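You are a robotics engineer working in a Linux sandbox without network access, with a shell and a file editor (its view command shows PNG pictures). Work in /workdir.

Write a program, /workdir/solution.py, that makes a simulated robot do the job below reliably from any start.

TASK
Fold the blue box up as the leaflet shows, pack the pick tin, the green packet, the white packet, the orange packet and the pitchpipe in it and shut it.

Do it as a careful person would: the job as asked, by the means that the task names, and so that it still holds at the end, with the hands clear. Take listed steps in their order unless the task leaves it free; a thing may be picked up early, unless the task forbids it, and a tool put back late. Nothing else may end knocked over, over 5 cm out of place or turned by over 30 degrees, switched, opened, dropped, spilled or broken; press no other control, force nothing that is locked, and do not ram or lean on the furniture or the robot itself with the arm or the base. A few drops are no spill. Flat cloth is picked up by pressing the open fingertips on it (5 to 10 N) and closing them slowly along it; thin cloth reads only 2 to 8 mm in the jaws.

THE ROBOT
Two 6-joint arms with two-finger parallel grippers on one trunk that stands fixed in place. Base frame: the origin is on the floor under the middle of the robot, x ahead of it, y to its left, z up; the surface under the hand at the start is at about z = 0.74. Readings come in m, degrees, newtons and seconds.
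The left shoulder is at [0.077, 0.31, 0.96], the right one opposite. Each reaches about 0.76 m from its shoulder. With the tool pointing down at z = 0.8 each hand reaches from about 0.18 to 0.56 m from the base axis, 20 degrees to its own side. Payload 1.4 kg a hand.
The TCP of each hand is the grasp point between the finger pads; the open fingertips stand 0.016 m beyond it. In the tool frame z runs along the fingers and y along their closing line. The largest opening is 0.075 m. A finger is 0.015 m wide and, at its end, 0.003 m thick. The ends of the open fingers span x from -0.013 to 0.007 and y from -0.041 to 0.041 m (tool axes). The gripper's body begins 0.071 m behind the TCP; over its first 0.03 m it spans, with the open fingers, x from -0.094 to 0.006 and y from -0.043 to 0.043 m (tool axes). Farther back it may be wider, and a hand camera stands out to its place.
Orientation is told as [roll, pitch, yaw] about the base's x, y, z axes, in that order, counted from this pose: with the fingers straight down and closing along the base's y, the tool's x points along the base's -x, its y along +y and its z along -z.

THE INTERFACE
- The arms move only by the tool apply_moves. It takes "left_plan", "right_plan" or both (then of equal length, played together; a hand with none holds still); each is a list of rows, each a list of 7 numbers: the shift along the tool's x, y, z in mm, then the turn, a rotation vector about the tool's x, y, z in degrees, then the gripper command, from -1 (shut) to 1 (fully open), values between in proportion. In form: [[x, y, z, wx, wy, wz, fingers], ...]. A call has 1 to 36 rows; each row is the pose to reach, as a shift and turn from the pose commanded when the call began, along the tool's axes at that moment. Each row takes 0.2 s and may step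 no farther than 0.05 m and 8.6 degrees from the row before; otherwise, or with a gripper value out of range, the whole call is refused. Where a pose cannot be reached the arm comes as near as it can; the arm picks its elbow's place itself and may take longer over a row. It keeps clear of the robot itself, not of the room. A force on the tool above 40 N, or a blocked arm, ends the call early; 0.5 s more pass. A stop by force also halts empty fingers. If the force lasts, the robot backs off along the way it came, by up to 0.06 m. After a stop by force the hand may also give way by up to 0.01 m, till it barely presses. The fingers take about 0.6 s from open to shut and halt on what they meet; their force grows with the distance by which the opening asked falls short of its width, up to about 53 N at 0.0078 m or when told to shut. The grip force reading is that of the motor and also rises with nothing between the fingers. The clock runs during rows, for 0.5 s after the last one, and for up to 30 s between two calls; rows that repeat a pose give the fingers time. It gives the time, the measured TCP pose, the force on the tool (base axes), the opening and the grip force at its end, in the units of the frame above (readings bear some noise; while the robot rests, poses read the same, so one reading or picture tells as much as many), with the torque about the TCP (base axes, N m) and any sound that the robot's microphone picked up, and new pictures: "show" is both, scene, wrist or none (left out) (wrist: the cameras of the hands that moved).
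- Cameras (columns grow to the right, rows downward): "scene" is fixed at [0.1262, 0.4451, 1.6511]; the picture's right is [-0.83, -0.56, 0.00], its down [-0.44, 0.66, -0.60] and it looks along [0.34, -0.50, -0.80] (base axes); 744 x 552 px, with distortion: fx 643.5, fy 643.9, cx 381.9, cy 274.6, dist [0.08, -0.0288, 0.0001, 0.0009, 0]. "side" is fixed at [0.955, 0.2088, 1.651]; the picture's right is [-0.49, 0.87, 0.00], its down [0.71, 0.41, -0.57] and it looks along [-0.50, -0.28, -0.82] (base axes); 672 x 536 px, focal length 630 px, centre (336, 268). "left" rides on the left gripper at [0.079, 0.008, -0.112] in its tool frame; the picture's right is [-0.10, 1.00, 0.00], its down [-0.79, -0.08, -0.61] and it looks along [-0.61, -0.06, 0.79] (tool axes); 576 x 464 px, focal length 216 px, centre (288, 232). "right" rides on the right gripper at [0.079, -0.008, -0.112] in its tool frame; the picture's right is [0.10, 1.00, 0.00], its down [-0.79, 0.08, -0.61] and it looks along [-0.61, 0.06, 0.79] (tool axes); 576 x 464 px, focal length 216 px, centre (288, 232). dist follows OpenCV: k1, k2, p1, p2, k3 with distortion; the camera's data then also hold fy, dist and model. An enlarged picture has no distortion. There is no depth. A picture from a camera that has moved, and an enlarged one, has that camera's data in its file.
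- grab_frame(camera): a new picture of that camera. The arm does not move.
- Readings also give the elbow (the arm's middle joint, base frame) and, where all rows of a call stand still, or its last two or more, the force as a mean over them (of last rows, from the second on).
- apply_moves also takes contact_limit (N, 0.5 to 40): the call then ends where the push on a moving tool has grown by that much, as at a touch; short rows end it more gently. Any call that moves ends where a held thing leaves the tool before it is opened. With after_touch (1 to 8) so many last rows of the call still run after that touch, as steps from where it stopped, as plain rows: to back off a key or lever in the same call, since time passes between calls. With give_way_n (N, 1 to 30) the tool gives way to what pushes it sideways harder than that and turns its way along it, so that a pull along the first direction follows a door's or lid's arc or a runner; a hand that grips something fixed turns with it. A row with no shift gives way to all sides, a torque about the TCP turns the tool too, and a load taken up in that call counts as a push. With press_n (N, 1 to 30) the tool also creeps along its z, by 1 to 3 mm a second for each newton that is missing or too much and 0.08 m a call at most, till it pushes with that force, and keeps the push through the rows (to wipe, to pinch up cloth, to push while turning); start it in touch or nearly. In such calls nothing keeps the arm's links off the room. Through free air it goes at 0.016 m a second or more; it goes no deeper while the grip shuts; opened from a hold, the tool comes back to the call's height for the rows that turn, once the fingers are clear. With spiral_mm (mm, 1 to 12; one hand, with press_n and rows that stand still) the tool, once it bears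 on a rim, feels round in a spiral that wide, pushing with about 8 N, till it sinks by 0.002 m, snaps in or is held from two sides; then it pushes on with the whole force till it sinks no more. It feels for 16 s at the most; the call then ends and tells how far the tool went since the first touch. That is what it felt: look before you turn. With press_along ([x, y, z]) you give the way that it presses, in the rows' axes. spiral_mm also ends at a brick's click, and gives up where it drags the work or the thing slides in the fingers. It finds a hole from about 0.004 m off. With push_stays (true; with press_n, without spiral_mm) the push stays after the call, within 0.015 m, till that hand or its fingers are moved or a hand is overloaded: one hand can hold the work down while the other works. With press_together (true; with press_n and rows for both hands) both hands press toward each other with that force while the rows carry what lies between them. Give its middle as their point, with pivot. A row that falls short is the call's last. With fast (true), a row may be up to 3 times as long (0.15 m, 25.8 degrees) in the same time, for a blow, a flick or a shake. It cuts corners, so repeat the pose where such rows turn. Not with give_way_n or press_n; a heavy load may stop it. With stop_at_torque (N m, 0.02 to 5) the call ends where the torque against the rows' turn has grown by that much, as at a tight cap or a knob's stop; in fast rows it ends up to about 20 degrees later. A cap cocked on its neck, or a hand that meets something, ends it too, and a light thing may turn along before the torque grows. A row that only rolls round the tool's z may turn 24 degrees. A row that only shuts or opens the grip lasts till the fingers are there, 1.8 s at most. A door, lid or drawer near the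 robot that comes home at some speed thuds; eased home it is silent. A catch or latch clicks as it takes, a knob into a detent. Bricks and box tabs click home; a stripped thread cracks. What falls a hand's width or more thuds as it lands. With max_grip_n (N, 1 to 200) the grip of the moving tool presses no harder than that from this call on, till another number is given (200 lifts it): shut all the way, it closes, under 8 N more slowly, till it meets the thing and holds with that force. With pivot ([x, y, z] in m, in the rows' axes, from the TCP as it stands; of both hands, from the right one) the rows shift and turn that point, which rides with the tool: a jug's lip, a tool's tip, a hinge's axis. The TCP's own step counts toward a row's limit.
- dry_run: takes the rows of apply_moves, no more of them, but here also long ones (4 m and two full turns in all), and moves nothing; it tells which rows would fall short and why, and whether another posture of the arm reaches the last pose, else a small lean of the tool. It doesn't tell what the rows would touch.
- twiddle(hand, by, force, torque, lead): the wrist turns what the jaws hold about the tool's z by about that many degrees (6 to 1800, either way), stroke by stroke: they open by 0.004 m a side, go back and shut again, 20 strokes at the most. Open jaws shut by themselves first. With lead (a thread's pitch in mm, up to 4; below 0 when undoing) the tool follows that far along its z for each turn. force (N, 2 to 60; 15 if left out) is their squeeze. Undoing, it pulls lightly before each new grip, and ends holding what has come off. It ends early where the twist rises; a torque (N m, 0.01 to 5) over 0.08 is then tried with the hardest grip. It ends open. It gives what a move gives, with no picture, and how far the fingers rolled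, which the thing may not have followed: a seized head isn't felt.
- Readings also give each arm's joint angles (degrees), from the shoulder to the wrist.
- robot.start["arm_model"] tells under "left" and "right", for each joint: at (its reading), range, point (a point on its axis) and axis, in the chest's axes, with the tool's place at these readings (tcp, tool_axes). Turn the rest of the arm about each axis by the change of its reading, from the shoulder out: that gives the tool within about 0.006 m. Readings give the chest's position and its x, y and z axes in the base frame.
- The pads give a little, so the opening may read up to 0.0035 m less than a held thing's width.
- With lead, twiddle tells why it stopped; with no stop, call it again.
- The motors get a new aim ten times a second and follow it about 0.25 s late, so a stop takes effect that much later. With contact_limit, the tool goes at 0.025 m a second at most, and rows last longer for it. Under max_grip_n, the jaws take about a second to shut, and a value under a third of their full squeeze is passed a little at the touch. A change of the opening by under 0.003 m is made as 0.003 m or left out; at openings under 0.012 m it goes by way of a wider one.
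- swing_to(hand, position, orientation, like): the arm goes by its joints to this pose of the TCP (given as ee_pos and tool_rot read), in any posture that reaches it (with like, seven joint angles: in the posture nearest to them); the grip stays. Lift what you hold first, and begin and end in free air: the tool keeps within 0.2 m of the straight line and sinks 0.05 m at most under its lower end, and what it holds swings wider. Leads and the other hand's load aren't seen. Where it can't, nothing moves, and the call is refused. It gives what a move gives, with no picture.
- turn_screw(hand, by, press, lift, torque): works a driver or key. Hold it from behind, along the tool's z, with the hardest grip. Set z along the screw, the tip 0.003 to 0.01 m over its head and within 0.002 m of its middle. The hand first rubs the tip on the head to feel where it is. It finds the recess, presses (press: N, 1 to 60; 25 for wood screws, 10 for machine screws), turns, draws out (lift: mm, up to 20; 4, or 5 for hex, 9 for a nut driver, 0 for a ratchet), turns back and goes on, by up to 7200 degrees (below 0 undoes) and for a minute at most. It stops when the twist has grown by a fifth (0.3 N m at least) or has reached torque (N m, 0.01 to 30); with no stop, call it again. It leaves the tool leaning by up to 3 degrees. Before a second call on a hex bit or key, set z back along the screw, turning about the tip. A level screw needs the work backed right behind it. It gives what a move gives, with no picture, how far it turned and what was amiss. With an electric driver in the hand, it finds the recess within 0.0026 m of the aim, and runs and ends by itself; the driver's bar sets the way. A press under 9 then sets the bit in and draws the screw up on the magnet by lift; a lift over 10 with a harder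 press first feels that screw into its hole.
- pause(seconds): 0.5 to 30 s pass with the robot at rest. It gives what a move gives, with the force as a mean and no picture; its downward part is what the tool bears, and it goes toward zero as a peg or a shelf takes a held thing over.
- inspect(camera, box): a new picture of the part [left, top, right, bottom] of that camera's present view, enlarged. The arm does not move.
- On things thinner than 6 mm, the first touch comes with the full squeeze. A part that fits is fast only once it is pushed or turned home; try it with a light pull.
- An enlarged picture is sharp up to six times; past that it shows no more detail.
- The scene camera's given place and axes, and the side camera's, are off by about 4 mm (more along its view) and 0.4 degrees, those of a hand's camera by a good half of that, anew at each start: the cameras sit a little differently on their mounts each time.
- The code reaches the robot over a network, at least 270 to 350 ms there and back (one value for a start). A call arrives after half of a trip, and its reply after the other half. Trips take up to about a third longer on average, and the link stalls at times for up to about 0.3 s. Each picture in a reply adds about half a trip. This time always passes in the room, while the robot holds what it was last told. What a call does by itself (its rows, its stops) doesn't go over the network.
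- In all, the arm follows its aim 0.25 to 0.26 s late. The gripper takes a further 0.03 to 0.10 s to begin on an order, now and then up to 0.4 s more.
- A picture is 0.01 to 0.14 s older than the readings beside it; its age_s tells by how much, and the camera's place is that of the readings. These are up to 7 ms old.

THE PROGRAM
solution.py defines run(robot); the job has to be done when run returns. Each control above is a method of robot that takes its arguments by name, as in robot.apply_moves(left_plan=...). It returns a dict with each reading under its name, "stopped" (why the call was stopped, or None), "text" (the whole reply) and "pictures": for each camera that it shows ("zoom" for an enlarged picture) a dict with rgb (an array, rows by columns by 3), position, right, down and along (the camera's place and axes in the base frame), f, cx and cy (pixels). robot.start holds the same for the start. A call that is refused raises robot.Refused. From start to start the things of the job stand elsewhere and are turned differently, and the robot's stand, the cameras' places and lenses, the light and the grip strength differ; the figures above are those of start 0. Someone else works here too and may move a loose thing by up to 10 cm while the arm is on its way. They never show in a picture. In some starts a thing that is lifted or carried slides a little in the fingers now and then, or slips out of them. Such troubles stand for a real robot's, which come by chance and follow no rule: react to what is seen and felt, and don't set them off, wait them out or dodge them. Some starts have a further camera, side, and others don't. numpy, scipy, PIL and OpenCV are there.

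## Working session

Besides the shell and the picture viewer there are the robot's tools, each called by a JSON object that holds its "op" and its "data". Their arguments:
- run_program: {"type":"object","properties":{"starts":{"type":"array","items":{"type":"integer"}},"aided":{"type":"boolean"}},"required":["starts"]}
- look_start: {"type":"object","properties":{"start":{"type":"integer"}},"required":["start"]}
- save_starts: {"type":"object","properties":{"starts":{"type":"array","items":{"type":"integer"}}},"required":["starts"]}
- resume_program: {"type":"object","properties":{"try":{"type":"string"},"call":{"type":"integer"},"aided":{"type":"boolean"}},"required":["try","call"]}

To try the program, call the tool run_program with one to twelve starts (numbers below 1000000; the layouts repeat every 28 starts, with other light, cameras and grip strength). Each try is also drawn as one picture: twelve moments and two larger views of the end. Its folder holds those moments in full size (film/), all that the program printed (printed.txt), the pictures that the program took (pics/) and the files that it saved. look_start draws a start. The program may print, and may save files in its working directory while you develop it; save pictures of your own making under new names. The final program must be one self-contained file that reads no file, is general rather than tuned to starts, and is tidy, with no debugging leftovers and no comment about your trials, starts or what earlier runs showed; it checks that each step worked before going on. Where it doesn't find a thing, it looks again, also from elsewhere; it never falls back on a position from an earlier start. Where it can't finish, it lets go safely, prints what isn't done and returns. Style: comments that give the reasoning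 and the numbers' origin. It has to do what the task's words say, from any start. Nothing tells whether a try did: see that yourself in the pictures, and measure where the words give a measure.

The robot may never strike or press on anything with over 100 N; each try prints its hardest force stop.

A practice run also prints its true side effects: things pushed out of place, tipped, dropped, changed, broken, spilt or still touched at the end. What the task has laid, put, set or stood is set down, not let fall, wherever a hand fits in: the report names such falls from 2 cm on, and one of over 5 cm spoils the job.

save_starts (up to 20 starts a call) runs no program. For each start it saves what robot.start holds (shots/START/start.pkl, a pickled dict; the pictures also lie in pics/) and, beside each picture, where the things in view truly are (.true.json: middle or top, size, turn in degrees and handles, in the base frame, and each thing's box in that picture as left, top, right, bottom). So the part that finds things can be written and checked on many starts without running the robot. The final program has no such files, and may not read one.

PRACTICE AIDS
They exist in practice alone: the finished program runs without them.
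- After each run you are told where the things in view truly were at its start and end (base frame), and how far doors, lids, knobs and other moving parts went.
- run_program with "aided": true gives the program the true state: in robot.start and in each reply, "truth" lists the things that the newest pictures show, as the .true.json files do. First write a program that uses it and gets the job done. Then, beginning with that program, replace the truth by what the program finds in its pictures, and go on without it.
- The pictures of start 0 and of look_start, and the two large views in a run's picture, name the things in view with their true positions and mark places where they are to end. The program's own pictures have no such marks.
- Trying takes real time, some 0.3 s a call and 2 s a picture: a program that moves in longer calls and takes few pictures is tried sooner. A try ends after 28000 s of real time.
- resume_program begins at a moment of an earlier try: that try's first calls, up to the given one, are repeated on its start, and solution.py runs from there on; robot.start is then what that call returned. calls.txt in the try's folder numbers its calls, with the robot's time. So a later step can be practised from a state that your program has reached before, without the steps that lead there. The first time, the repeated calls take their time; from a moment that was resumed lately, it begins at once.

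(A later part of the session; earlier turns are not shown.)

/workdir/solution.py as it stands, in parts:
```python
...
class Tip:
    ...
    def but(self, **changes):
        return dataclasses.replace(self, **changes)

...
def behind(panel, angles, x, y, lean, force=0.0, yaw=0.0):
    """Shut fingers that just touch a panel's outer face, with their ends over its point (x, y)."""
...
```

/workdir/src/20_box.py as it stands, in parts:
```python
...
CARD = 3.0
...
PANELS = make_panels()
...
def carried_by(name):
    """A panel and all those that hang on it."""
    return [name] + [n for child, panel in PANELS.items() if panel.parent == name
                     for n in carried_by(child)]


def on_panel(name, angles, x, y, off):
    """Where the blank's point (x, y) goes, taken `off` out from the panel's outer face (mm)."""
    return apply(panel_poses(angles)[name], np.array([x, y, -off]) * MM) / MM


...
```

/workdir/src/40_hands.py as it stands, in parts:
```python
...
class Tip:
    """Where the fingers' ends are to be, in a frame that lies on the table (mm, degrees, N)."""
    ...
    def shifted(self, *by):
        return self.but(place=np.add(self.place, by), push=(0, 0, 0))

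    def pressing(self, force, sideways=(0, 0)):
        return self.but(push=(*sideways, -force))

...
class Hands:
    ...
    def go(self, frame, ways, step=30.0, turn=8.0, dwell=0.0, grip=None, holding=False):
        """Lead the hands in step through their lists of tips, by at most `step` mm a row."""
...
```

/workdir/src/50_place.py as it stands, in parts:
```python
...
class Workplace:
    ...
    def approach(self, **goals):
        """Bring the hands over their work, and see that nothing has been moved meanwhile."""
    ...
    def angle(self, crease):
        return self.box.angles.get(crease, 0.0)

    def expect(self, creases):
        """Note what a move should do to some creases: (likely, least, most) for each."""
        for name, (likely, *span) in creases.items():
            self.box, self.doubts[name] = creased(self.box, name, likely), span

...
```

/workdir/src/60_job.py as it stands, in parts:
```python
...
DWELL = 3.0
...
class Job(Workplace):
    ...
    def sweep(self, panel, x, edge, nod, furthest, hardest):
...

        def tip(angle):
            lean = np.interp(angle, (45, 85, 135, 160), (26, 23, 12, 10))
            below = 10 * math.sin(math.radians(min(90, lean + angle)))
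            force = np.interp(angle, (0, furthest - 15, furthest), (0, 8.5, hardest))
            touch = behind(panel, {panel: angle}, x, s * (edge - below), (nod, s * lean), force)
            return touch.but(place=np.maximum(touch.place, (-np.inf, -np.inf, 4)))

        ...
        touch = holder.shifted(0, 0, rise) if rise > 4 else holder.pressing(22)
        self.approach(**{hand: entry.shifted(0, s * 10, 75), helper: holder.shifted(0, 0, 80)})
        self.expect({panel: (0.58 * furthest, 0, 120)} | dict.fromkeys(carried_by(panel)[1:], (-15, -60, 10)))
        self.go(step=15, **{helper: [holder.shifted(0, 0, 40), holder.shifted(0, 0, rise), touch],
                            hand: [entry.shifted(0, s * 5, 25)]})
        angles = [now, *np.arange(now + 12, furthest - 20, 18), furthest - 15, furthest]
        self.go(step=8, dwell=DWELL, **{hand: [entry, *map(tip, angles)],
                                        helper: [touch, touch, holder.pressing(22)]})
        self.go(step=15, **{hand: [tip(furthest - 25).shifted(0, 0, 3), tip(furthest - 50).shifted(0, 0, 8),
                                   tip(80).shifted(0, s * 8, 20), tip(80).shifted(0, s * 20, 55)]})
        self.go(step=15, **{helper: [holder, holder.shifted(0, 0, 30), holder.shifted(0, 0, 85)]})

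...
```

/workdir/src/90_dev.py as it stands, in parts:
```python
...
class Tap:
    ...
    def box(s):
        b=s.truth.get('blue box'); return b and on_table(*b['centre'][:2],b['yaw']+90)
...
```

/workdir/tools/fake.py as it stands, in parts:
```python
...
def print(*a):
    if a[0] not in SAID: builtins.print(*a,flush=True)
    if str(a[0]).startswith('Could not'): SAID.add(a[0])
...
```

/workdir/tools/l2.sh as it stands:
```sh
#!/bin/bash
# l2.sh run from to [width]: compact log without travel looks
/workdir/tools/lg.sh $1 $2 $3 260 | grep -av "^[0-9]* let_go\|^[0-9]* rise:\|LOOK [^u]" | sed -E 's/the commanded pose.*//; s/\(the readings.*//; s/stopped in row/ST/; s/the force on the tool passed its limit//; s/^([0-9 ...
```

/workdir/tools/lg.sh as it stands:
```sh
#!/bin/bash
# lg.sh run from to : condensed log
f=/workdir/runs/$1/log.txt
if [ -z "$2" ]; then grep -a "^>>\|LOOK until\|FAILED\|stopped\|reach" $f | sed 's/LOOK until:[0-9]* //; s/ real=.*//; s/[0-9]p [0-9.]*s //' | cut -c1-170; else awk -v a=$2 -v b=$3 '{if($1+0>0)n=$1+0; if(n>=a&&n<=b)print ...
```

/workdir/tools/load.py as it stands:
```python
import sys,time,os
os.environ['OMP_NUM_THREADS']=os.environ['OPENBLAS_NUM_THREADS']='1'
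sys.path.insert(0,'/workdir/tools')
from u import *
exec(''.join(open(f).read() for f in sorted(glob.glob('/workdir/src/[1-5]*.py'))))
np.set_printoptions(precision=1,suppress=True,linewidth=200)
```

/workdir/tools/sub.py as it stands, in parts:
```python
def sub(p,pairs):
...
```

```bash
cd /workdir && sed -n 280,330p src/50_place.py; tools/l2.sh 076_start4 187 420 190
```

```text
        self.locate(thing, hand)
        shift, turn = gap(before, self.places[thing])
        if shift > 0.012 or turn > 15:
            return
        start = self.places[thing] @ inverse(before) @ start
        self.travel_alone(start, **{hand: tip.shifted(0, 0, 40)})
        self.go(frame=start, step=15, dwell=0.2, **{hand: [tip]})
        self.hands.grip(hand, 0, 25)
        across = self.hands.width(hand)
        if not 10 < across < tip.width - 5:
            raise Trouble(f'the jaws did not close on the {thing.name}')
        held = tip.but(width=across, squeeze=True)
        self.go(frame=start, step=20, holding=True, **{hand: [held.shifted(0, 0, lift)]})
        self.go(frame=end, step=25, holding=True, **{hand: [held.shifted(0, 0, lift)]})
        self.places[thing] = end @ inverse(start) @ self.places[thing]
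        self.go(frame=end, step=12, dwell=0.2, holding=True, **{hand: [held.shifted(0, 0, 8), held.pressing(2)]})
        self.hands.opening[hand] = across + 8
        free = tip.but(width=across + 8)
        self.go(frame=end, dwell=0.4, grip=200, **{hand: [free]})
        self.go(frame=end, step=15, **{hand: [free.shifted(0, 0, 20), free.shifted(0, 0, max(50, lift + 15))]})
        if self.in_box(thing):
            self.look_in(hand)
        self.locate(thing, hand)

    def in_box(self, thing, margin=0.0):
        """Whether a thing lies this far (mm) within the box's walls."""
        x, y, _ = apply(inverse(self.box.frame) @ self.places[thing], thing.footprint(margin)).T / MM
        return -62 < x.min() and x.max() < 72 and np.abs(y).max() < 85

    def free_spots(self, thing, keep_out, near):
        """The 25 points next to `near` that leave a thing 20 mm clear of `keep_out` and the others."""
        plan = Plan(self.places[thing][:3, 3], 0.3, 0.005)
        radius = np.linalg.norm(thing.footprint(), axis=1).max()
        others = [apply(frame, t.footprint()) for t, frame in self.places.items() if t != thing]
        good = self.on_top(plan.points, 0.065) & (distance_map(plan, others + keep_out) > radius + 0.02)
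        spots = plan.points[::4, ::4][good[::4, ::4]]
        return spots[np.argsort(np.linalg.norm(spots - near, axis=1))[:25]]

    def shift_thing(self, thing, goals):
        """Move a thing to the first of these frames that a hand can take it to. The pads also hold
        it when they meet its faces 30 degrees askew, which helps in tight places."""
        here, goals = self.places[thing], list(itertools.islice(goals, 16))
        turns = [0, 180, 90, 270] + [k + skew for skew in (15, -15, 30, -30) for k in (0, 180)]
        for tilt in (0, -9, 9):
            leans = [(nod, tilt) for nod in (-18, -8, -28, -38, -48, 5, 18)]
            for grip, goal in ((grip, goal) for grip in self.grips(thing, here, turns, leans) for goal in goals):
                end = goal @ inverse(here) @ grip.frame
                if lift := self.lift_for(thing, grip, end):
                    self.carry(thing, grip, end, lift)
                    return True
        return False
187:1391 r(-1,-90,75)w45F(-2,-1,0) box(-0,-1,1)-0/0 
191:1447 r(0,-87,19)w2F(0,-2,3) box(-0,-3,1)-0/0 rs:90 
192:1449 r(-1,-86,20)w2F(-4,-1,2) box(-2,-2,2)0/0 
193:1450 r(0,-91,71)w44F(0,1,-2) box(-2,-2,2)0/0 rs:83 
197:1652 l(4,97,70)w34F(-6,3,1) r(-175,-44,100)w0F(1,2,1) box(-1,-0,2)0/0 
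202:1654 l(4,91,15)w34F(-1,1,2) box(-1,-1,2)0/0 
203:1655 l(4,86,4)w2F(-2,3,6) r(-175,-46,100)w0F(-1,0,0) box(-1,0,1)0/0 ls:89 
204:1698 l(6,86,9)w2F(-6,4,1) r(-186,-45,6)w0F(0,-1,1) box(0,-1,6)0/4 back:3 
205:1699 r(-172,-46,6)w0F(1,1,-2) box(0,-1,6)0/4 
206:1700 l(5,86,2)w2F(4,-2,16) r(-170,-47,7)w0F(-1,-2,-1) box(0,-1,3)0/1 inner:2 top:3 front:5 back:0 
207:1701 l(5,86,2)w2F(2,-1,16) r(-127,-48,74)w0F(-4,1,-1) box(1,-1,1)1/0 inner:10 top:11 front:44 
208:1704 l(5,86,2)w2F(1,-1,16) r(-58,-46,22)w30F(-1,-1,4) box(1,-1,1)0/0 inner:49 top:95 front:88 rs:90 
209:1710 l(5,86,2)w2F(1,0,16) r(-59,-46,9)w26F(-3,-2,7) box(1,-1,1)0/0 inner:64 
210:1712 l(5,86,2)w2F(1,-1,16) r(-59,-45,9)w25F(2,2,7) box(1,-1,1)0/0 rfe:90 inner:67 top:92 
211:1712 l(5,86,2)w2F(0,0,15) r(-60,-45,9)w22F(1,2,5) box(1,-1,1)0/0 inner:82 front:90 top:82 
212:1712 l(6,85,4)w2F(-1,1,4) r(-65,-46,10)w16F(0,0,0) box(1,-1,2)1/0 inner:103 top:76 ST 3 (right hand): the held thing left the tool; 
213:1712 l(4,86,1)w2F(0,1,18) r(-67,-46,9)w16F(-2,-1,-1) box(1,-1,2)1/0 
214:1714 l(4,86,1)w2F(0,2,18) r(-66,-46,10)w9F(-2,-1,0) box(1,-1,2)1/0 top:79 
215:1715 r(-67,-46,7)w9F(1,0,19) box(1,-1,1)1/0 
216:1716 l(4,86,1)w2F(0,0,18) r(-68,-46,3)w20F(-2,-1,10) box(1,-1,1)1/0 inner:100 
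217:1717 r(-69,-55,78)w40F(0,1,-2) box(1,-1,1)1/0 
218:1666 l(4,89,67)w30F(-2,2,-2) box(1,-3,1)1/0 
222 L 949/840 e(-1,0)0.1 s(1,-4)1 front:88(90) top:44(79) inner:55(100) ls:85(89) rs:89(90)
223:1642 r(-68,1,81)w0F(-2,0,1) box(-1,0,1)0/0 
227:1644 r(-69,-2,49)w0F(2,1,20) box(-2,-1,4)0/2 top:90 inner:89 heard: click, click
228:1645 r(-67,0,96)w0F(2,1,-1) box(-3,-1,2)0/0 
231 L 609/566 e(-0,-0)0.2 s(-1,-4)1 front:87(90) top:36(90) inner:52(89)
>> END build_front call 231 t=399
232:1734 r(19,-85,80)w30F(3,2,-1) box(-0,-0,2)0/0 
236:1735 r(20,-86,17)w30F(-2,-1,4) box(-0,0,2)0/0 
237:1736 r(21,-85,13)w2F(-1,-1,2) box(-0,0,2)0/0 
238:1749 r(27,-87,24)w2F(3,0,-3) box(4,-2,15)0/8 back:4 
239:1750 r(-31,-86,58)w2F(-2,-1,3) box(-46,-0,72)0/82 back:82 
240:1752 r(20,-86,13)w2F(-2,-2,10) box(-2,-2,2)1/0 back:35 
241:1755 r(23,-87,83)w24F(-3,-2,0) box(-2,-2,1)1/0 
244 L 587/527 e(-1,-0)0.4 s(-1,-1)1 floor:0(0) top:82(90) inner:97(89) back:35(35)
>> END crease_back call 244 t=428
245:1783 l(-28,21,82)w60F(0,-1,2) box(-1,-0,1)0/0 
250:1785 l(-26,20,18)w60F(0,-1,2) box(-1,0,1)0/0 
251:1785 l(-32,22,1)w59F(0,3,28) box(-1,0,1)0/0 
252:1789 r(228,-35,100)w72F(-6,-2,1) box(-1,0,1)0/0 
253:1790 l(-32,22,1)w59F(0,2,27) r(229,-32,101)w57F(7,3,2) box(-1,0,1)0/0 flap:7 
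254:1791 l(-32,22,1)w59F(0,3,28) r(252,-32,53)w46F(5,0,3) box(-1,0,1)0/0 flap:44 lid:2 
255:1793 l(-32,22,1)w59F(-1,3,28) r(253,-33,41)w8F(-1,-1,2) box(-1,0,1)0/0 flap:86 lid:-0 
256:1794 l(-32,21,1)w59F(0,3,27) r(228,-36,123)w50F(2,0,-2) box(-1,0,1)0/0 flap:47 back:8 
257:1796 l(-27,21,79)w60F(0,1,-2) box(-1,0,1)-1/0 
261 L 916/848 e(-0,-0)-0.6 s(-1,-2)1 top:81(90) inner:97(89) back:9(8) flap:46(47)
>> END fold_flap call 261 t=458
262:1565 l(189,141,78)w0F(-4,1,1) r(190,-14,80)w0F(0,0,0) box(-0,-0,1)-1/0 
267:1567 l(189,135,27)w0F(0,1,1) r(192,-14,21)w0F(0,0,2) box(-0,1,1)-1/0 
268:1570 l(180,52,5)w0F(-7,6,5) r(181,-19,-5)w0F(-8,-8,29) box(-3,-1,14)-2/10 back:10 
269:1570 l(180,52,5)w0F(-7,5,4) r(181,-19,-5)w0F(-8,-7,29) box(-3,-1,14)-2/10 
270:1572 l(191,110,78)w0F(2,-2,-1) box(-3,-1,14)-2/10 
271:1574 r(192,-12,84)w0F(1,0,-2) box(-2,1,1)-2/0 
275 L 541/524 e(-2,0)-0.4 s(-2,-1)-1 top:81(90) inner:97(89) lw:1(0)
276:1565 l(190,140,74)w0F(2,-1,-1) r(191,-12,81)w0F(4,1,-1) box(-2,0,1)-0/0 
281:1567 l(189,134,27)w0F(-1,1,2) r(191,-12,25)w0F(0,0,1) box(-1,0,2)-0/0 
282:1570 l(180,51,5)w0F(-7,4,4) r(178,-21,-6)w0F(-8,-10,33) box(-4,-3,15)-2/11 
283:1570 l(180,51,5)w0F(-6,4,5) r(178,-21,-6)w0F(-10,-9,32) box(-4,-3,15)-2/11 
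284:1572 l(191,110,77)w0F(-2,0,-1) box(-4,-3,15)-2/11 
285:1574 r(192,-11,86)w0F(0,0,-4) box(-2,2,1)-1/0 
289 L 522/505 e(-2,1)0.1 s(-2,0)-2 top:81(90) inner:97(89) lw:2(0)
290:1565 l(189,139,74)w0F(5,-1,-1) r(190,-12,81)w0F(3,0,-1) box(-2,1,1)0/0 
>> 291 RESYNC left confirm_aim:994
296:1567 l(190,134,28)w0F(-5,2,2) r(191,-12,26)w0F(1,1,1) box(-1,1,1)0/0 
297:1570 l(181,51,6)w0F(-6,4,2) r(178,-21,-6)w0F(-10,-9,32) box(-5,-3,15)-2/11 
298:1570 l(181,51,5)w0F(-6,3,2) r(179,-21,-6)w0F(-10,-10,33) box(-5,-3,15)-2/11 
299:1572 l(192,111,81)w0F(-4,1,-2) box(-5,-3,15)-2/11 
300:1574 r(192,-13,85)w0F(-3,-1,-1) box(-2,2,1)-2/0 
304 L 505/485 e(-2,1)-0.4 s(-3,1)-4 top:81(90) inner:97(89) lw:2(0)
305:1565 l(191,138,76)w0F(4,-1,0) r(191,-12,81)w0F(4,0,-1) box(-2,1,1)-0/0 
310:1567 l(191,134,32)w0F(-1,1,1) r(191,-12,26)w0F(0,-1,2) box(-1,1,2)-0/0 
311:1570 l(185,66,33)w0F(7,-3,-1) r(183,-15,3)w0F(-3,-4,9) box(-3,-1,15)-2/10 ST 25 (right hand):  at 40 N 
>> Could not fold the left wing (ST 25 (right hand):  at 40 N 
>> 315 RESYNC right confirm_aim:994
319 L 621/584 e(-1,1)-0.3 s(-7,0)-6 top:81(90) inner:97(89) lw:2(0)
320:1565 l(191,140,80)w0F(9,-2,-1) r(191,-12,85)w0F(0,1,1) box(-1,1,1)-0/0 
325:1567 l(192,135,35)w0F(0,0,1) r(190,-11,25)w0F(-1,0,2) box(-1,1,2)-0/0 
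326:1570 l(183,50,7)w0F(-7,4,0) r(179,-22,-6)w0F(-11,-11,35) box(-4,-4,15)-1/11 
327:1570 l(183,50,7)w0F(-5,3,1) r(179,-22,-6)w0F(-11,-11,35) box(-4,-4,15)-1/11 
328:1572 l(193,110,84)w0F(-1,0,-3) box(-4,-4,15)-1/11 
329:1574 r(192,-11,86)w0F(0,-1,-2) box(-1,1,1)-1/0 
333 L 503/464 e(-1,-0)-0.0 s(-8,1)-7 top:81(90) inner:97(89) lw:2(0)
>> NOT DONE fold_wings: could not fold the left wing
```

```bash
cd /workdir && cat exp/note.py; ls exp | tail -5; cat dev.sh; cat > /tmp/t1.py <<'E'
import sys; sys.argv=['x']
exec(open('solution.py').read())
def tip(angle,panel='left wing',x=192,edge=120.3,nod=-24,s=1,furthest=160,hardest=10):
    lean = np.interp(angle, (45, 85, 135, 160), (26, 23, 12, 10))
    below = 10 * math.sin(math.radians(min(90, lean + angle)))
    force = np.interp(angle, (0, furthest - 15, furthest), (0, 8.5, hardest))
    touch = behind(panel, {panel: angle}, x, s * (edge - below), (nod, s * lean), force)
    return touch.but(place=np.maximum(touch.place, (-np.inf, -np.inf, 4)))
for a in (13,19,31,49,67,85,103,121,145,160): t=tip(a); print(a,t.place,t.lean,np.round(t.push,1))
E
python3 /tmp/t1.py
```

```text
def note(s,tag,h='right'):
    H=s.hands; B=s.box.frame; t=inverse(B)@H.tip(h); w=H.width(h); T=H.robot
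    a,b=[apply(t,[0,k*w/2*MM,0])*1000 for k in (1,-1)]
    c=T.box(); c=inverse(B)@c
    sys.stdout.write(f"{tag} {a} {b} w{w:.1f} g{H.reply[h+'_gripper_force']:.0f} F{np.round(B[:3,:3].T@H.reply[h+'_ft_force'])} box{c[:2,3]*1000-T.bias[:2]} {({ab(k):round(v) for k,v in T.seen.items() if abs(v)>1})}\n".replace('  ',' ').replace('[ ','['))
x2.py
x3.py
x4.py
x5.py
x6.py
#!/bin/bash
# dev.sh [python settings]
cd /workdir; (echo "import os; os.environ['OMP_NUM_THREADS']=os.environ['OPENBLAS_NUM_THREADS']='1'"; cat src/[1-9]*.py; echo "$1") > solution.py; python3 -m py_compile solution.py
13 [192.  117.1   4. ] (-24, np.float64(26.0)) [ 0.  -0.2  0.7]
19 [192.  116.5   4. ] (-24, np.float64(26.0)) [ 0.  -0.4  1.1]
31 [192.  114.    6.4] (-24, np.float64(26.0)) [ 0.  -0.9  1.6]
49 [192.  107.4  17.5] (-24, np.float64(25.7)) [ 0.  -2.2  1.9]
67 [192.   98.2  25.5] (-24, np.float64(24.35)) [ 0.  -3.6  1.5]
85 [192.   88.9  29.5] (-24, np.float64(23.0)) [ 0.  -5.   0.4]
103 [192.   80.2  30.4] (-24, np.float64(19.04)) [ 0.  -5.9 -1.4]
121 [192.   71.4  28.5] (-24, np.float64(15.08)) [ 0.  -6.1 -3.7]
145 [192.   61.2  21.7] (-24, np.float64(11.2)) [ 0.  -4.9 -7. ]
160 [192.   56.5  15.3] (-24, np.float64(10.0)) [ 0.  -3.4 -9.4]
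```

```bash
cd /workdir && cat tools/sub.py && python3 - <<'E'
import sys; sys.path.insert(0,'tools'); from sub import sub
sub('60_job.py',[(("        def tip(angle):\n            lean = np.interp(angle, (45","        self.go(step=15, **{hand: [tip(furthest - 25)"),
'''        def tip(angle, least=0):
            lean = np.interp(angle, (25, 45, 85, 135, 160), (26 + 0.7 * rise, 26, 23, 12, 10))
            below = 10 * math.sin(math.radians(min(90, lean + angle)))
            force = np.interp(angle, (0, furthest - 15, furthest), (0, 8.5, hardest))
            touch = behind(panel, {panel: angle}, x, s * (edge - below), (nod, s * lean), force)
            push = touch.push * [1, 0, 1] - [0, s * max(least, -s * touch.push[1]), 0]
            return touch.but(place=np.maximum(touch.place, (-np.inf, -np.inf, 4)), push=push)

        # The wings are off the table while the lid is, which goes down once the finger is under one.
        # Both hands then push sideways, or the edge would slide down the flank and shove the box off.
        height = on_panel(PANELS[panel].parent, self.box.angles, x, 0, 0)[2]
        rise = min(height, 22) if height > 4 else 0
        now, least = max(self.angle(panel), rise), 3.5 * (rise > 0)
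        entry, holder = tip(now).shifted(0, s * 14, 0), Tip((x, -s * 12, CARD), (nod - 4, -s * 27))
        firm = holder.pressing(22, (0, s * least))
        touch = holder.shifted(0, 0, height) if rise else firm
        self.approach(**{hand: entry.shifted(0, s * 10, 75), helper: holder.shifted(0, 0, 80)})
        self.expect({panel: (0.58 * furthest, 0, 120)} | dict.fromkeys(carried_by(panel)[1:], (-15, -60, 10)))
        self.go(step=15, **{helper: [holder.shifted(0, 0, 40), holder.shifted(0, 0, height), touch],
                            hand: [entry.shifted(0, s * 8, 28)]})
        if rise:
            self.go(step=5, **{hand: [entry, tip(now, 1), tip(now + 5, least)], helper: [touch, touch, firm.but(push=(0, s * least, -3))]})
        angles = [*np.arange(now + 12, furthest - 20, 18), furthest - 15, furthest]
        self.go(step=8, dwell=DWELL, **{hand: [entry, tip(now)] * (not rise) + [tip(a, least) for a in angles],
                                        helper: [firm]})
''')])
E
sed -n '/def sweep/,/2: the sides/p' src/60_job.py | tail -12; ./dev.sh "STOP='fold_wings'"
```

```text
def sub(p,pairs):
    p='/workdir/src/'+p; s=open(p).read()
    for a,b in pairs:
        if isinstance(a,tuple):
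            i=s.index(a[0]); j=s.index(a[1],i) if a[1] else len(s); s=s[:i]+b+s[j:]
        else:
            assert s.count(a)==1,(p,a,s.count(a)); s=s.replace(a,b)
    open(p,'w').write(s)
        self.go(step=15, **{helper: [holder.shifted(0, 0, 40), holder.shifted(0, 0, height), touch],
                            hand: [entry.shifted(0, s * 8, 28)]})
        if rise:
            self.go(step=5, **{hand: [entry, tip(now, 1), tip(now + 5, least)], helper: [touch, touch, firm.but(push=(0, s * least, -3))]})
        angles = [*np.arange(now + 12, furthest - 20, 18), furthest - 15, furthest]
        self.go(step=8, dwell=DWELL, **{hand: [entry, tip(now)] * (not rise) + [tip(a, least) for a in angles],
                                        helper: [firm]})
        self.go(step=15, **{hand: [tip(furthest - 25).shifted(0, 0, 3), tip(furthest - 50).shifted(0, 0, 8),
                                   tip(80).shifted(0, s * 8, 20), tip(80).shifted(0, s * 20, 55)]})
        self.go(step=15, **{helper: [holder, holder.shifted(0, 0, 30), holder.shifted(0, 0, 85)]})

    # ---- 2: the sides
```

{"op": "resume_program", "data": {"try": "076_start4", "call": 261, "aided": true}}

```text
start 4: the program ran to its end; ended at 518 s after 28 calls; force stops 0; side effects: none; picture: runs/077_start4/film.png
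truly, at the start (base frame, m): blue box middle [0.386, -0.065, 0.741], turned -100.0 degrees; pick tin middle [0.33, 0.201, 0.748], turned -133.0 degrees; blue box inside top [0.388, -0.065, 0.743], turned -100.0 degrees; green packet middle [0.545, 0.166, 0.749], turned 96.0 degrees; white packet middle [0.426, 0.125, 0.748], turned -156.0 degrees; orange packet middle [0.357, -0.264, 0.75], turned 94.0 degrees; pitchpipe middle [0.432, -0.356, 0.748], turned 138.0 degrees; hand brush middle [0.405, 0.385, 0.889], turned -88.0 degrees; blue box right side middle [0.368, -0.173, 0.741], turned to 0.0 degrees (shut 90.0, open 0.0); blue box right front ear middle [0.272, -0.157, 0.741], turned to -0.0 degrees (shut 90.0, open 0.0); blue box right back ear middle [0.461, -0.189, 0.741], turned to 0.0 degrees (shut 90.0, open 0.0); blue box front wall middle [0.292, -0.049, 0.741], turned to -0.0 degrees (shut 90.0, open 0.0); blue box wall top middle [0.266, -0.044, 0.741], turned to -0.0 degrees (shut 90.0, open 0.0); blue box back wall middle [0.48, -0.081, 0.741], turned to -0.0 degrees (shut 90.0, open 0.0); blue box inner wall middle [0.24, -0.04, 0.741], turned to -0.0 degrees (shut 90.0, open 0.0); blue box right lid wing middle [0.555, -0.195, 0.741], turned to 0.0 degrees (shut 90.0, open 0.0)
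truly, at the end (base frame, m): blue box middle [0.346, -0.086, 0.741], turned -95.0 degrees; pick tin middle [0.33, 0.201, 0.748], turned -133.0 degrees; blue box inside top [0.348, -0.086, 0.743], turned -95.0 degrees; green packet middle [0.545, 0.166, 0.749], turned 96.0 degrees; white packet middle [0.426, 0.125, 0.748], turned -156.0 degrees; orange packet middle [0.357, -0.264, 0.75], turned 94.0 degrees; pitchpipe middle [0.432, -0.356, 0.748], turned 138.0 degrees; blue box right lid wing middle [0.521, -0.182, 0.781], turned to 91.3 degrees (shut 90.0, open 0.0); blue box lid middle [0.528, -0.101, 0.763], turned to -0.5 degrees (shut 90.0, open 0.0); blue box left lid wing middle [0.534, -0.022, 0.781], turned to 98.4 degrees (shut 90.0, open 0.0); blue box lid flap middle [0.604, -0.107, 0.792], turned to 46.6 degrees (shut 90.0, open 0.0); blue box back wall middle [0.44, -0.094, 0.746], turned to 11.4 degrees (shut 90.0, open 0.0); blue box left back ear middle [0.419, -0.032, 0.765], turned to 89.7 degrees (shut 90.0, open 0.0); blue box right back ear middle [0.409, -0.152, 0.765], turned to 90.6 degrees (shut 90.0, open 0.0); blue box right side middle [0.339, -0.172, 0.765], turned to 90.0 degrees (shut 90.0, open 0.0); blue box left side middle [0.353, 0.0, 0.765], turned to 89.2 degrees (shut 90.0, open 0.0)
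truly, parts that move: blue box right side turns from 90 (shut) to 0 (open) degrees: 0 at the start, 0 to 90.1 on the way, 90 at the end; blue box right front ear turns from 90 (shut) to 0 (open) degrees: -0 at the start, -0 to 90.7 on the way, 89.6 at the end; blue box right back ear turns from 90 (shut) to 0 (open) degrees: 0 at the start, 0 to 91.8 on the way, 90.6 at the end; blue box front wall turns from 90 (shut) to 0 (open) degrees: -0 at the start, -0 to 90.5 on the way, 89.4 at the end; blue box wall top turns from 90 (shut) to 0 (open) degrees: -0 at the start, -0 to 95.5 on the way, 90 at the end; blue box back wall turns from 90 (shut) to 0 (open) degrees: -0 at the start, -0.3 to 81.7 on the way, 11.4 at the end; blue box inner wall turns from 90 (shut) to 0 (open) degrees: -0 at the start, -0 to 102.9 on the way, 89.1 at the end; blue box right lid wing turns from 90 (shut) to 0 (open) degrees: 0 at the start, 0 to 160.5 on the way, 91.3 at the end
done
```

```bash
cd /workdir && tools/l2.sh 077_start4 262 420 190; cat tools/fakeall.sh; ls tools
```

```text
262:1569 l(190,140,79)w0F(-1,0,3) r(192,-12,85)w0F(1,0,1) box(-0,-0,1)-1/0 
267:1571 l(190,138,29)w0F(-1,0,1) r(192,-14,21)w0F(0,0,2) box(-0,0,2)-1/0 
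268:1574 l(189,111,3)w0F(2,2,0) r(189,-8,6)w0F(-5,-4,8) box(-2,-4,17)-1/11 lw:10 rw:2 back:11 
269:1576 l(186,59,7)w0F(-5,6,8) r(188,-10,-0)w0F(-5,-7,24) box(-1,-4,15)-1/11 lw:172 
270:1578 l(191,111,78)w0F(0,0,-2) r(188,-9,-0)w0F(-6,-7,27) box(-1,-4,15)-1/11 lw:98 
271:1580 r(192,-11,85)w0F(1,0,-2) box(-3,-4,1)-1/0 
275 L 494/468 e(-1,0)-0.3 s(-3,-6)0 top:81(90) inner:97(89) lw:98(98)
276:1569 l(190,12,82)w0F(0,0,2) r(192,-138,79)w0F(1,-2,2) box(-1,0,1)-0/0 
281:1571 l(189,12,23)w0F(-5,2,2) r(192,-136,31)w0F(-3,0,1) box(-1,0,4)-0/2 
282:1574 l(189,5,6)w0F(-8,7,9) r(191,-111,4)w0F(6,-3,-5) box(-0,4,17)-0/11 rw:13 
283:1576 l(187,6,-2)w0F(-5,9,28) r(190,-53,12)w0F(0,-3,5) box(1,5,16)-0/11 rw:160 
284:1578 l(187,6,-2)w0F(-6,8,27) r(193,-113,81)w0F(4,1,-3) box(1,5,16)-0/11 rw:91 
285:1580 l(191,12,83)w0F(1,1,-2) box(-1,4,1)-0/0 
289 L 641/591 e(-1,1)-0.5 s(-3,-3)0 top:81(90) inner:97(89) rw:91(91)
>> END fold_wings call 289 t=515
#!/bin/bash
cd /workdir; (timeout 500 python3 tools/fake.py "${1:-[0,1,2,3,4,5,6,7,8,9,10,11,13]}" > /tmp/f1.txt 2>&1 & timeout 500 python3 tools/fake.py "${2:-list(range(14,20))+list(range(21,28))}" > /tmp/f2.txt 2>&1; wait); cat /tmp/f1.txt /tmp/f2.txt | sed 's/ calls.*cpu//' | cut -c1-230
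cl.py
dumps.py
fake.py
fakeall.sh
l2.sh
lg.sh
load.py
ov.py
relearn.py
sub.py
things.py
u.py
```

```bash
cd /workdir && cat tools/cl.py; cat tools/fake.py; cat exp/s13.py | head -80
```

```text
"""clearance between a Tip's hand and the box's panels, in the box frame"""
import sys; sys.path.insert(0,'/workdir/tools')
from fake import *
TRAY={'front':90,'top':80,'inner':98,**{f'{s} {p}':90 for s in HANDS for p in('side','front ear','back ear')},'left wing':96,'right wing':96}
def cloud(angles,names=None):
    P=[]
    for n,t in panel_poses(angles).items():
        if names and n not in names: continue
        o=PANELS[n][3]; g=np.stack(np.meshgrid(*[np.arange(o[:,k].min(),o[:,k].max(),.004) for k in(0,1)]),-1).reshape(-1,2); g=g[inside(o,g)]
        P.append(apply(t,np.vstack([np.c_[g,np.full(len(g),.0015)],RIMS[n][0]])))
    return np.vstack(P)
def clear(tip,angles,names=None,skip=0):
    P=hand_points(tip.width); P=P[P[:,2]<=-skip*MM]
    return round(cKDTree(cloud({**TRAY,**angles},names)).query(apply(tip.pose(np.eye(4)),P))[0].min()*1000)
"""kinematic stand-in: runs the whole job with perfect sight; reports reach and clearance"""
exec(open('/workdir/tools/load.py').read().replace('[1-5]','[1-6]'))
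OX={2:.05,3:.05,23:.05,26:.05,1:-.05,9:-.05,14:-.05,17:-.05,27:-.05}
OY={**{i:-.05 for i in(1,2,9,11,14,15,25,26)},**{i:-.1 for i in (7,8,13,27)}}
def table(i): i%=28; return on_table(.24+OX.get(i,0),-.435+OY.get(i,0)) if i!=20 else on_table(.55,-.14,44.5)
class Fake:
    class Refused(Exception): pass
    def __init__(s,i):
        s.st=pickle.load(open(f'/workdir/shots/{i}/start.pkl','rb')); s.ch={h:Chain(s.st,h) for h in HANDS}
        s.T={h:read_pose(s.st,h) for h in HANDS}; s.q={h:np.array(s.st[h+'_joint angles'])[Chain.USED] for h in HANDS}; s.w={h:75 for h in HANDS}
        s.t=0; s.job=None; s.held={}; s.start=s.reply(); s.m={}; s.calls=0
    def reply(s):
        r=dict(s.st); r.update(stopped=None,text='click click',clock=s.t)
        for h in HANDS:
            r[h+'_ee_pos']=s.T[h][:3,3]; r[h+'_tool_rot']=Rotation.from_matrix(s.T[h][:3,:3]@TOOL_DOWN).as_euler('xyz',degrees=True)
            q=np.zeros(7); q[Chain.USED]=s.q[h]; r[h+'_joint angles']=q; r[h+'_grip_width']=max(s.w[h],s.held.get(h,0))*MM
        return r
    def note(s,k,v):
        f=sys._getframe(); names=[]
        while f: names.append(f.f_code.co_name); f=f.f_back
        names=[n for n in names if n not in('note','np2','check','apply_moves','play','go','<lambda>','until','attempt','<module>','main','hold','approach','grip','travel_alone')]
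        names+=['end','end']; key=(names[1]+'*' if names[0]=='travel' and names[1]!='travel' else names[2]+'*' if names[0]=='travel' else names[0],k)
        s.m[key]=min(s.m.get(key,999),v)
    def check(s):
        J=s.job
        if J is None or J.table is None: return
        B={h:J.hands.body(h,s.q[h],s.w[h]) for h in HANDS}; A=np.vstack(list(B.values())); l,r=B.values()
        s.note('hands',(cdist(l[:,:3],r[:,:3])-l[:,3:]-r[:,3]).min()*1000)
        s.note('beam',distances([BEAM],A).min()*1000+10)
        for n,b in zip(('wall','bench','brush','leaflet'),ROOM[1:]): s.note(n,distances([(J.table,*b)],A).min()*1000)
        s.note('table',distances([(J.table,*ROOM[0])],A[A[:,3]>0.0115]).min()*1000+5)
    def apply_moves(s,**kw):
        T0=dict(s.T); n=len(kw.get('left_plan') or kw['right_plan']); s.calls+=1
        for k in range(n):
            ch=False
            for h in HANDS:
                if h+'_plan' in kw:
                    r=kw[h+'_plan'][k]; T=T0[h]@pose(np.array(r[:3])*MM,rot_vec(r[3:6])); g=gap(T,s.T[h])
                    assert g[0]<0.05 and g[1]<8.6,g
                    s.T[h]=T; s.w[h]=(r[6]+1)*37.5; q0=s.q[h]; s.q[h],ok=s.ch[h].solve(T,s.q[h],0)
                    if not ok: s.note('joint '+h,-1)
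                    if 'max_grip_n' in kw: s.held[h]={15:66,200:0}.get(kw['max_grip_n'],getattr(s,'across',0))
                    ch|=g[0]>1e-5 or g[1]>1e-3
            if ch: s.check()
        s.t+=n*.2+.9
        return s.reply()
class FakeJob(Job):
    def look(s,step_back=False): s.doubts={}; s.nlooks=getattr(s,'nlooks',0)+1
    def locate(s,thing,hand): pass
    def carry(s,thing,grip,end,height): s.hands.robot.across=min(np.ptp(grip.rim[:,1])*1000,grip.tip.width-8); s.log.append(f'^{height}'); return super().carry(thing,grip,end,height)
    def shift_thing(s,thing,spots):
        if len(s.log)>22: raise Trouble('loop')
        a=s.places[thing]; ok=super().shift_thing(thing,spots); s.log.append(f'{thing.name[:2]}:{gap(a,s.places[thing])[0]*1000:.0f}' if ok else thing.name[:2]+':NO'); return ok
    def survey(s):
        s.hands.rise(1.04); s.hands.travel(np.eye(4), {'left': PARKED['left']}, [BEAM]); t=truth(s.i); s.log=[]
        s.table=table(s.i); b=t['blue box']; s.box=Box(on_table(*b['centre'][:2],b['yaw']+90),{})
        s.eyes.views=lambda h:[]; s.eyes.view=lambda h:None; s.eyes.feel=lambda *a:0; s.log.append(f'T{len(s.tour())}')
        s.places={th:on_table(*t[th.name]['centre'][:2],t[th.name]['yaw']) for th in THINGS}
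        tips = {h: Tip((-25, k * 62, CARD + 2), (-18, k * 16)) for h, k in SIGN.items()}; f=s.over_blank(); s.reach_for_box(tips,f); s.bear(f,tips,14); s.go(frame=f, **{h: [tip.shifted(0, 0, 60)] for h, tip in tips.items()})
_np=Hands.needed_posture
def np2(s,hand,tip,frame,ease):
    if ease==12 and s.posture(hand,tip,frame) is None: s.robot.note('ease '+hand,-next((e for e in (3,6,9,12) if s.posture(hand,tip,frame,e) is not None),99))
    return _np(s,hand,tip,frame,ease)
Hands.needed_posture=np2
import builtins
def print(*a):
    if a[0] not in SAID: builtins.print(*a,flush=True)
    if str(a[0]).startswith('Could not'): SAID.add(a[0])
SAID=set()
def main(i,lim=dict(hands=3,beam=5,wall=8,bench=8,brush=8,leaflet=8,table=8)):
    f=Fake(i); J=FakeJob(f); J.i=i; f.job=J; t0=time.time()
    for st in J.steps():
        try: st()
        except Trouble as e:
            print('  FAIL',st.__name__,e)
            break
    sys.stdout.reconfigure(line_buffering=True); print(i,OX.get(i,0),OY.get(i,0),f'{f.t:.0f}s {f.calls} calls {J.nlooks} looks cpu {time.time()-t0:.0f}',' '.join(J.log)[:150],'|',' '.join(f'{a}/{k}:{v:.0f}' for (a,k),v in f.m.items() if v<lim.get(k,-3)))
if __name__=='__main__':
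    for i in eval(sys.argv[1]): main(i)
def straddle(L,F,r,nod,f=0,b=-30,w=None):
    P=panel_poses({'back':90,'lid':L,'flap':F})
    p=apply(P['flap'],np.array([251.5+r,b,-1])*MM)/MM
    t=Tip(p,(nod,-18),90,0,1,f*P['flap'][:3,2]); u=-t.pose(np.eye(4))[:3,1]; n=P['lid'][:3,2]
    q=apply(P['lid'],np.array([200,b,-1])*MM)/MM
    return t.but(width=w or (q-p)@n/(u@n))
def run(robot):
    d=Dev(robot,181); H=d.hands; d.rep('start'); r=22
    d.setbox()
    t=Tip((87,0,0),(-9,30),0,55,1)
    d.go('round',left=[Tip((0,150,90),(-15,35),-40,30),Tip((105,110,80),(-6,30),0,50),t.shifted(15,30,60),t.shifted(10,0,20)]); d.setbox()
    d.go('anchor',step=6,left=[t.shifted(1,0,8),t,t.but(push=(0,0,-15))])
    S=straddle(65,106,r,-33); w=S.width; print('w',w)
    d.go('open',step=6,right=straddle(58,70,18,-33,w=w,b=-35)); d.w('right',(140,60,440,330))
    for L,F,f in ((61,85,1),(64,98,2),(65,106,3),(65,106,5),(65,106,7),(65,106,9)):
        d.go(f's{F} {f}',step=6,right=straddle(L,F,r,-33,f,w=w))
        if d.seen.get("lid flap",0)>=103: break
    d.w('right',(140,60,440,330))
    for L in (70,75,79):
        S=straddle(L,106,r,-33-(L-65),f); d.go(f'l{L}',step=6,right=S)
    d.w('right',(140,60,440,330))
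    def rear(L,nod,f=0): return Tip(on_panel('lid',{'back':90,'lid':L},251.5-22,-30,1),(nod,-18),90,w,-1,(0,0,-f))
    d.go('loff',step=15,left=[t.shifted(3,0,5),t.shifted(10,10,20),t.shifted(15,60,60),Tip((100,130,90),(-10,20),0,50)])
    d.go('turn',step=6,right=[rear(80,-25),rear(81,-8)]); d.w('right',(140,60,440,330))
    d.go('press',step=6,dwell=4,right=[rear(86,0),rear(90,0,8)]); d.w('right',(140,60,440,330))
    d.go('up',step=15,dwell=3,right=[rear(90,0).shifted(0,0,10),rear(90,0).shifted(0,-30,80)]); d.z('side',(0,0,50),150)
    d.robot.pause(seconds=20); d.go('end',right=rear(90,0).shifted(0,-120,100)); d.z('side',(0,0,50),150)
```

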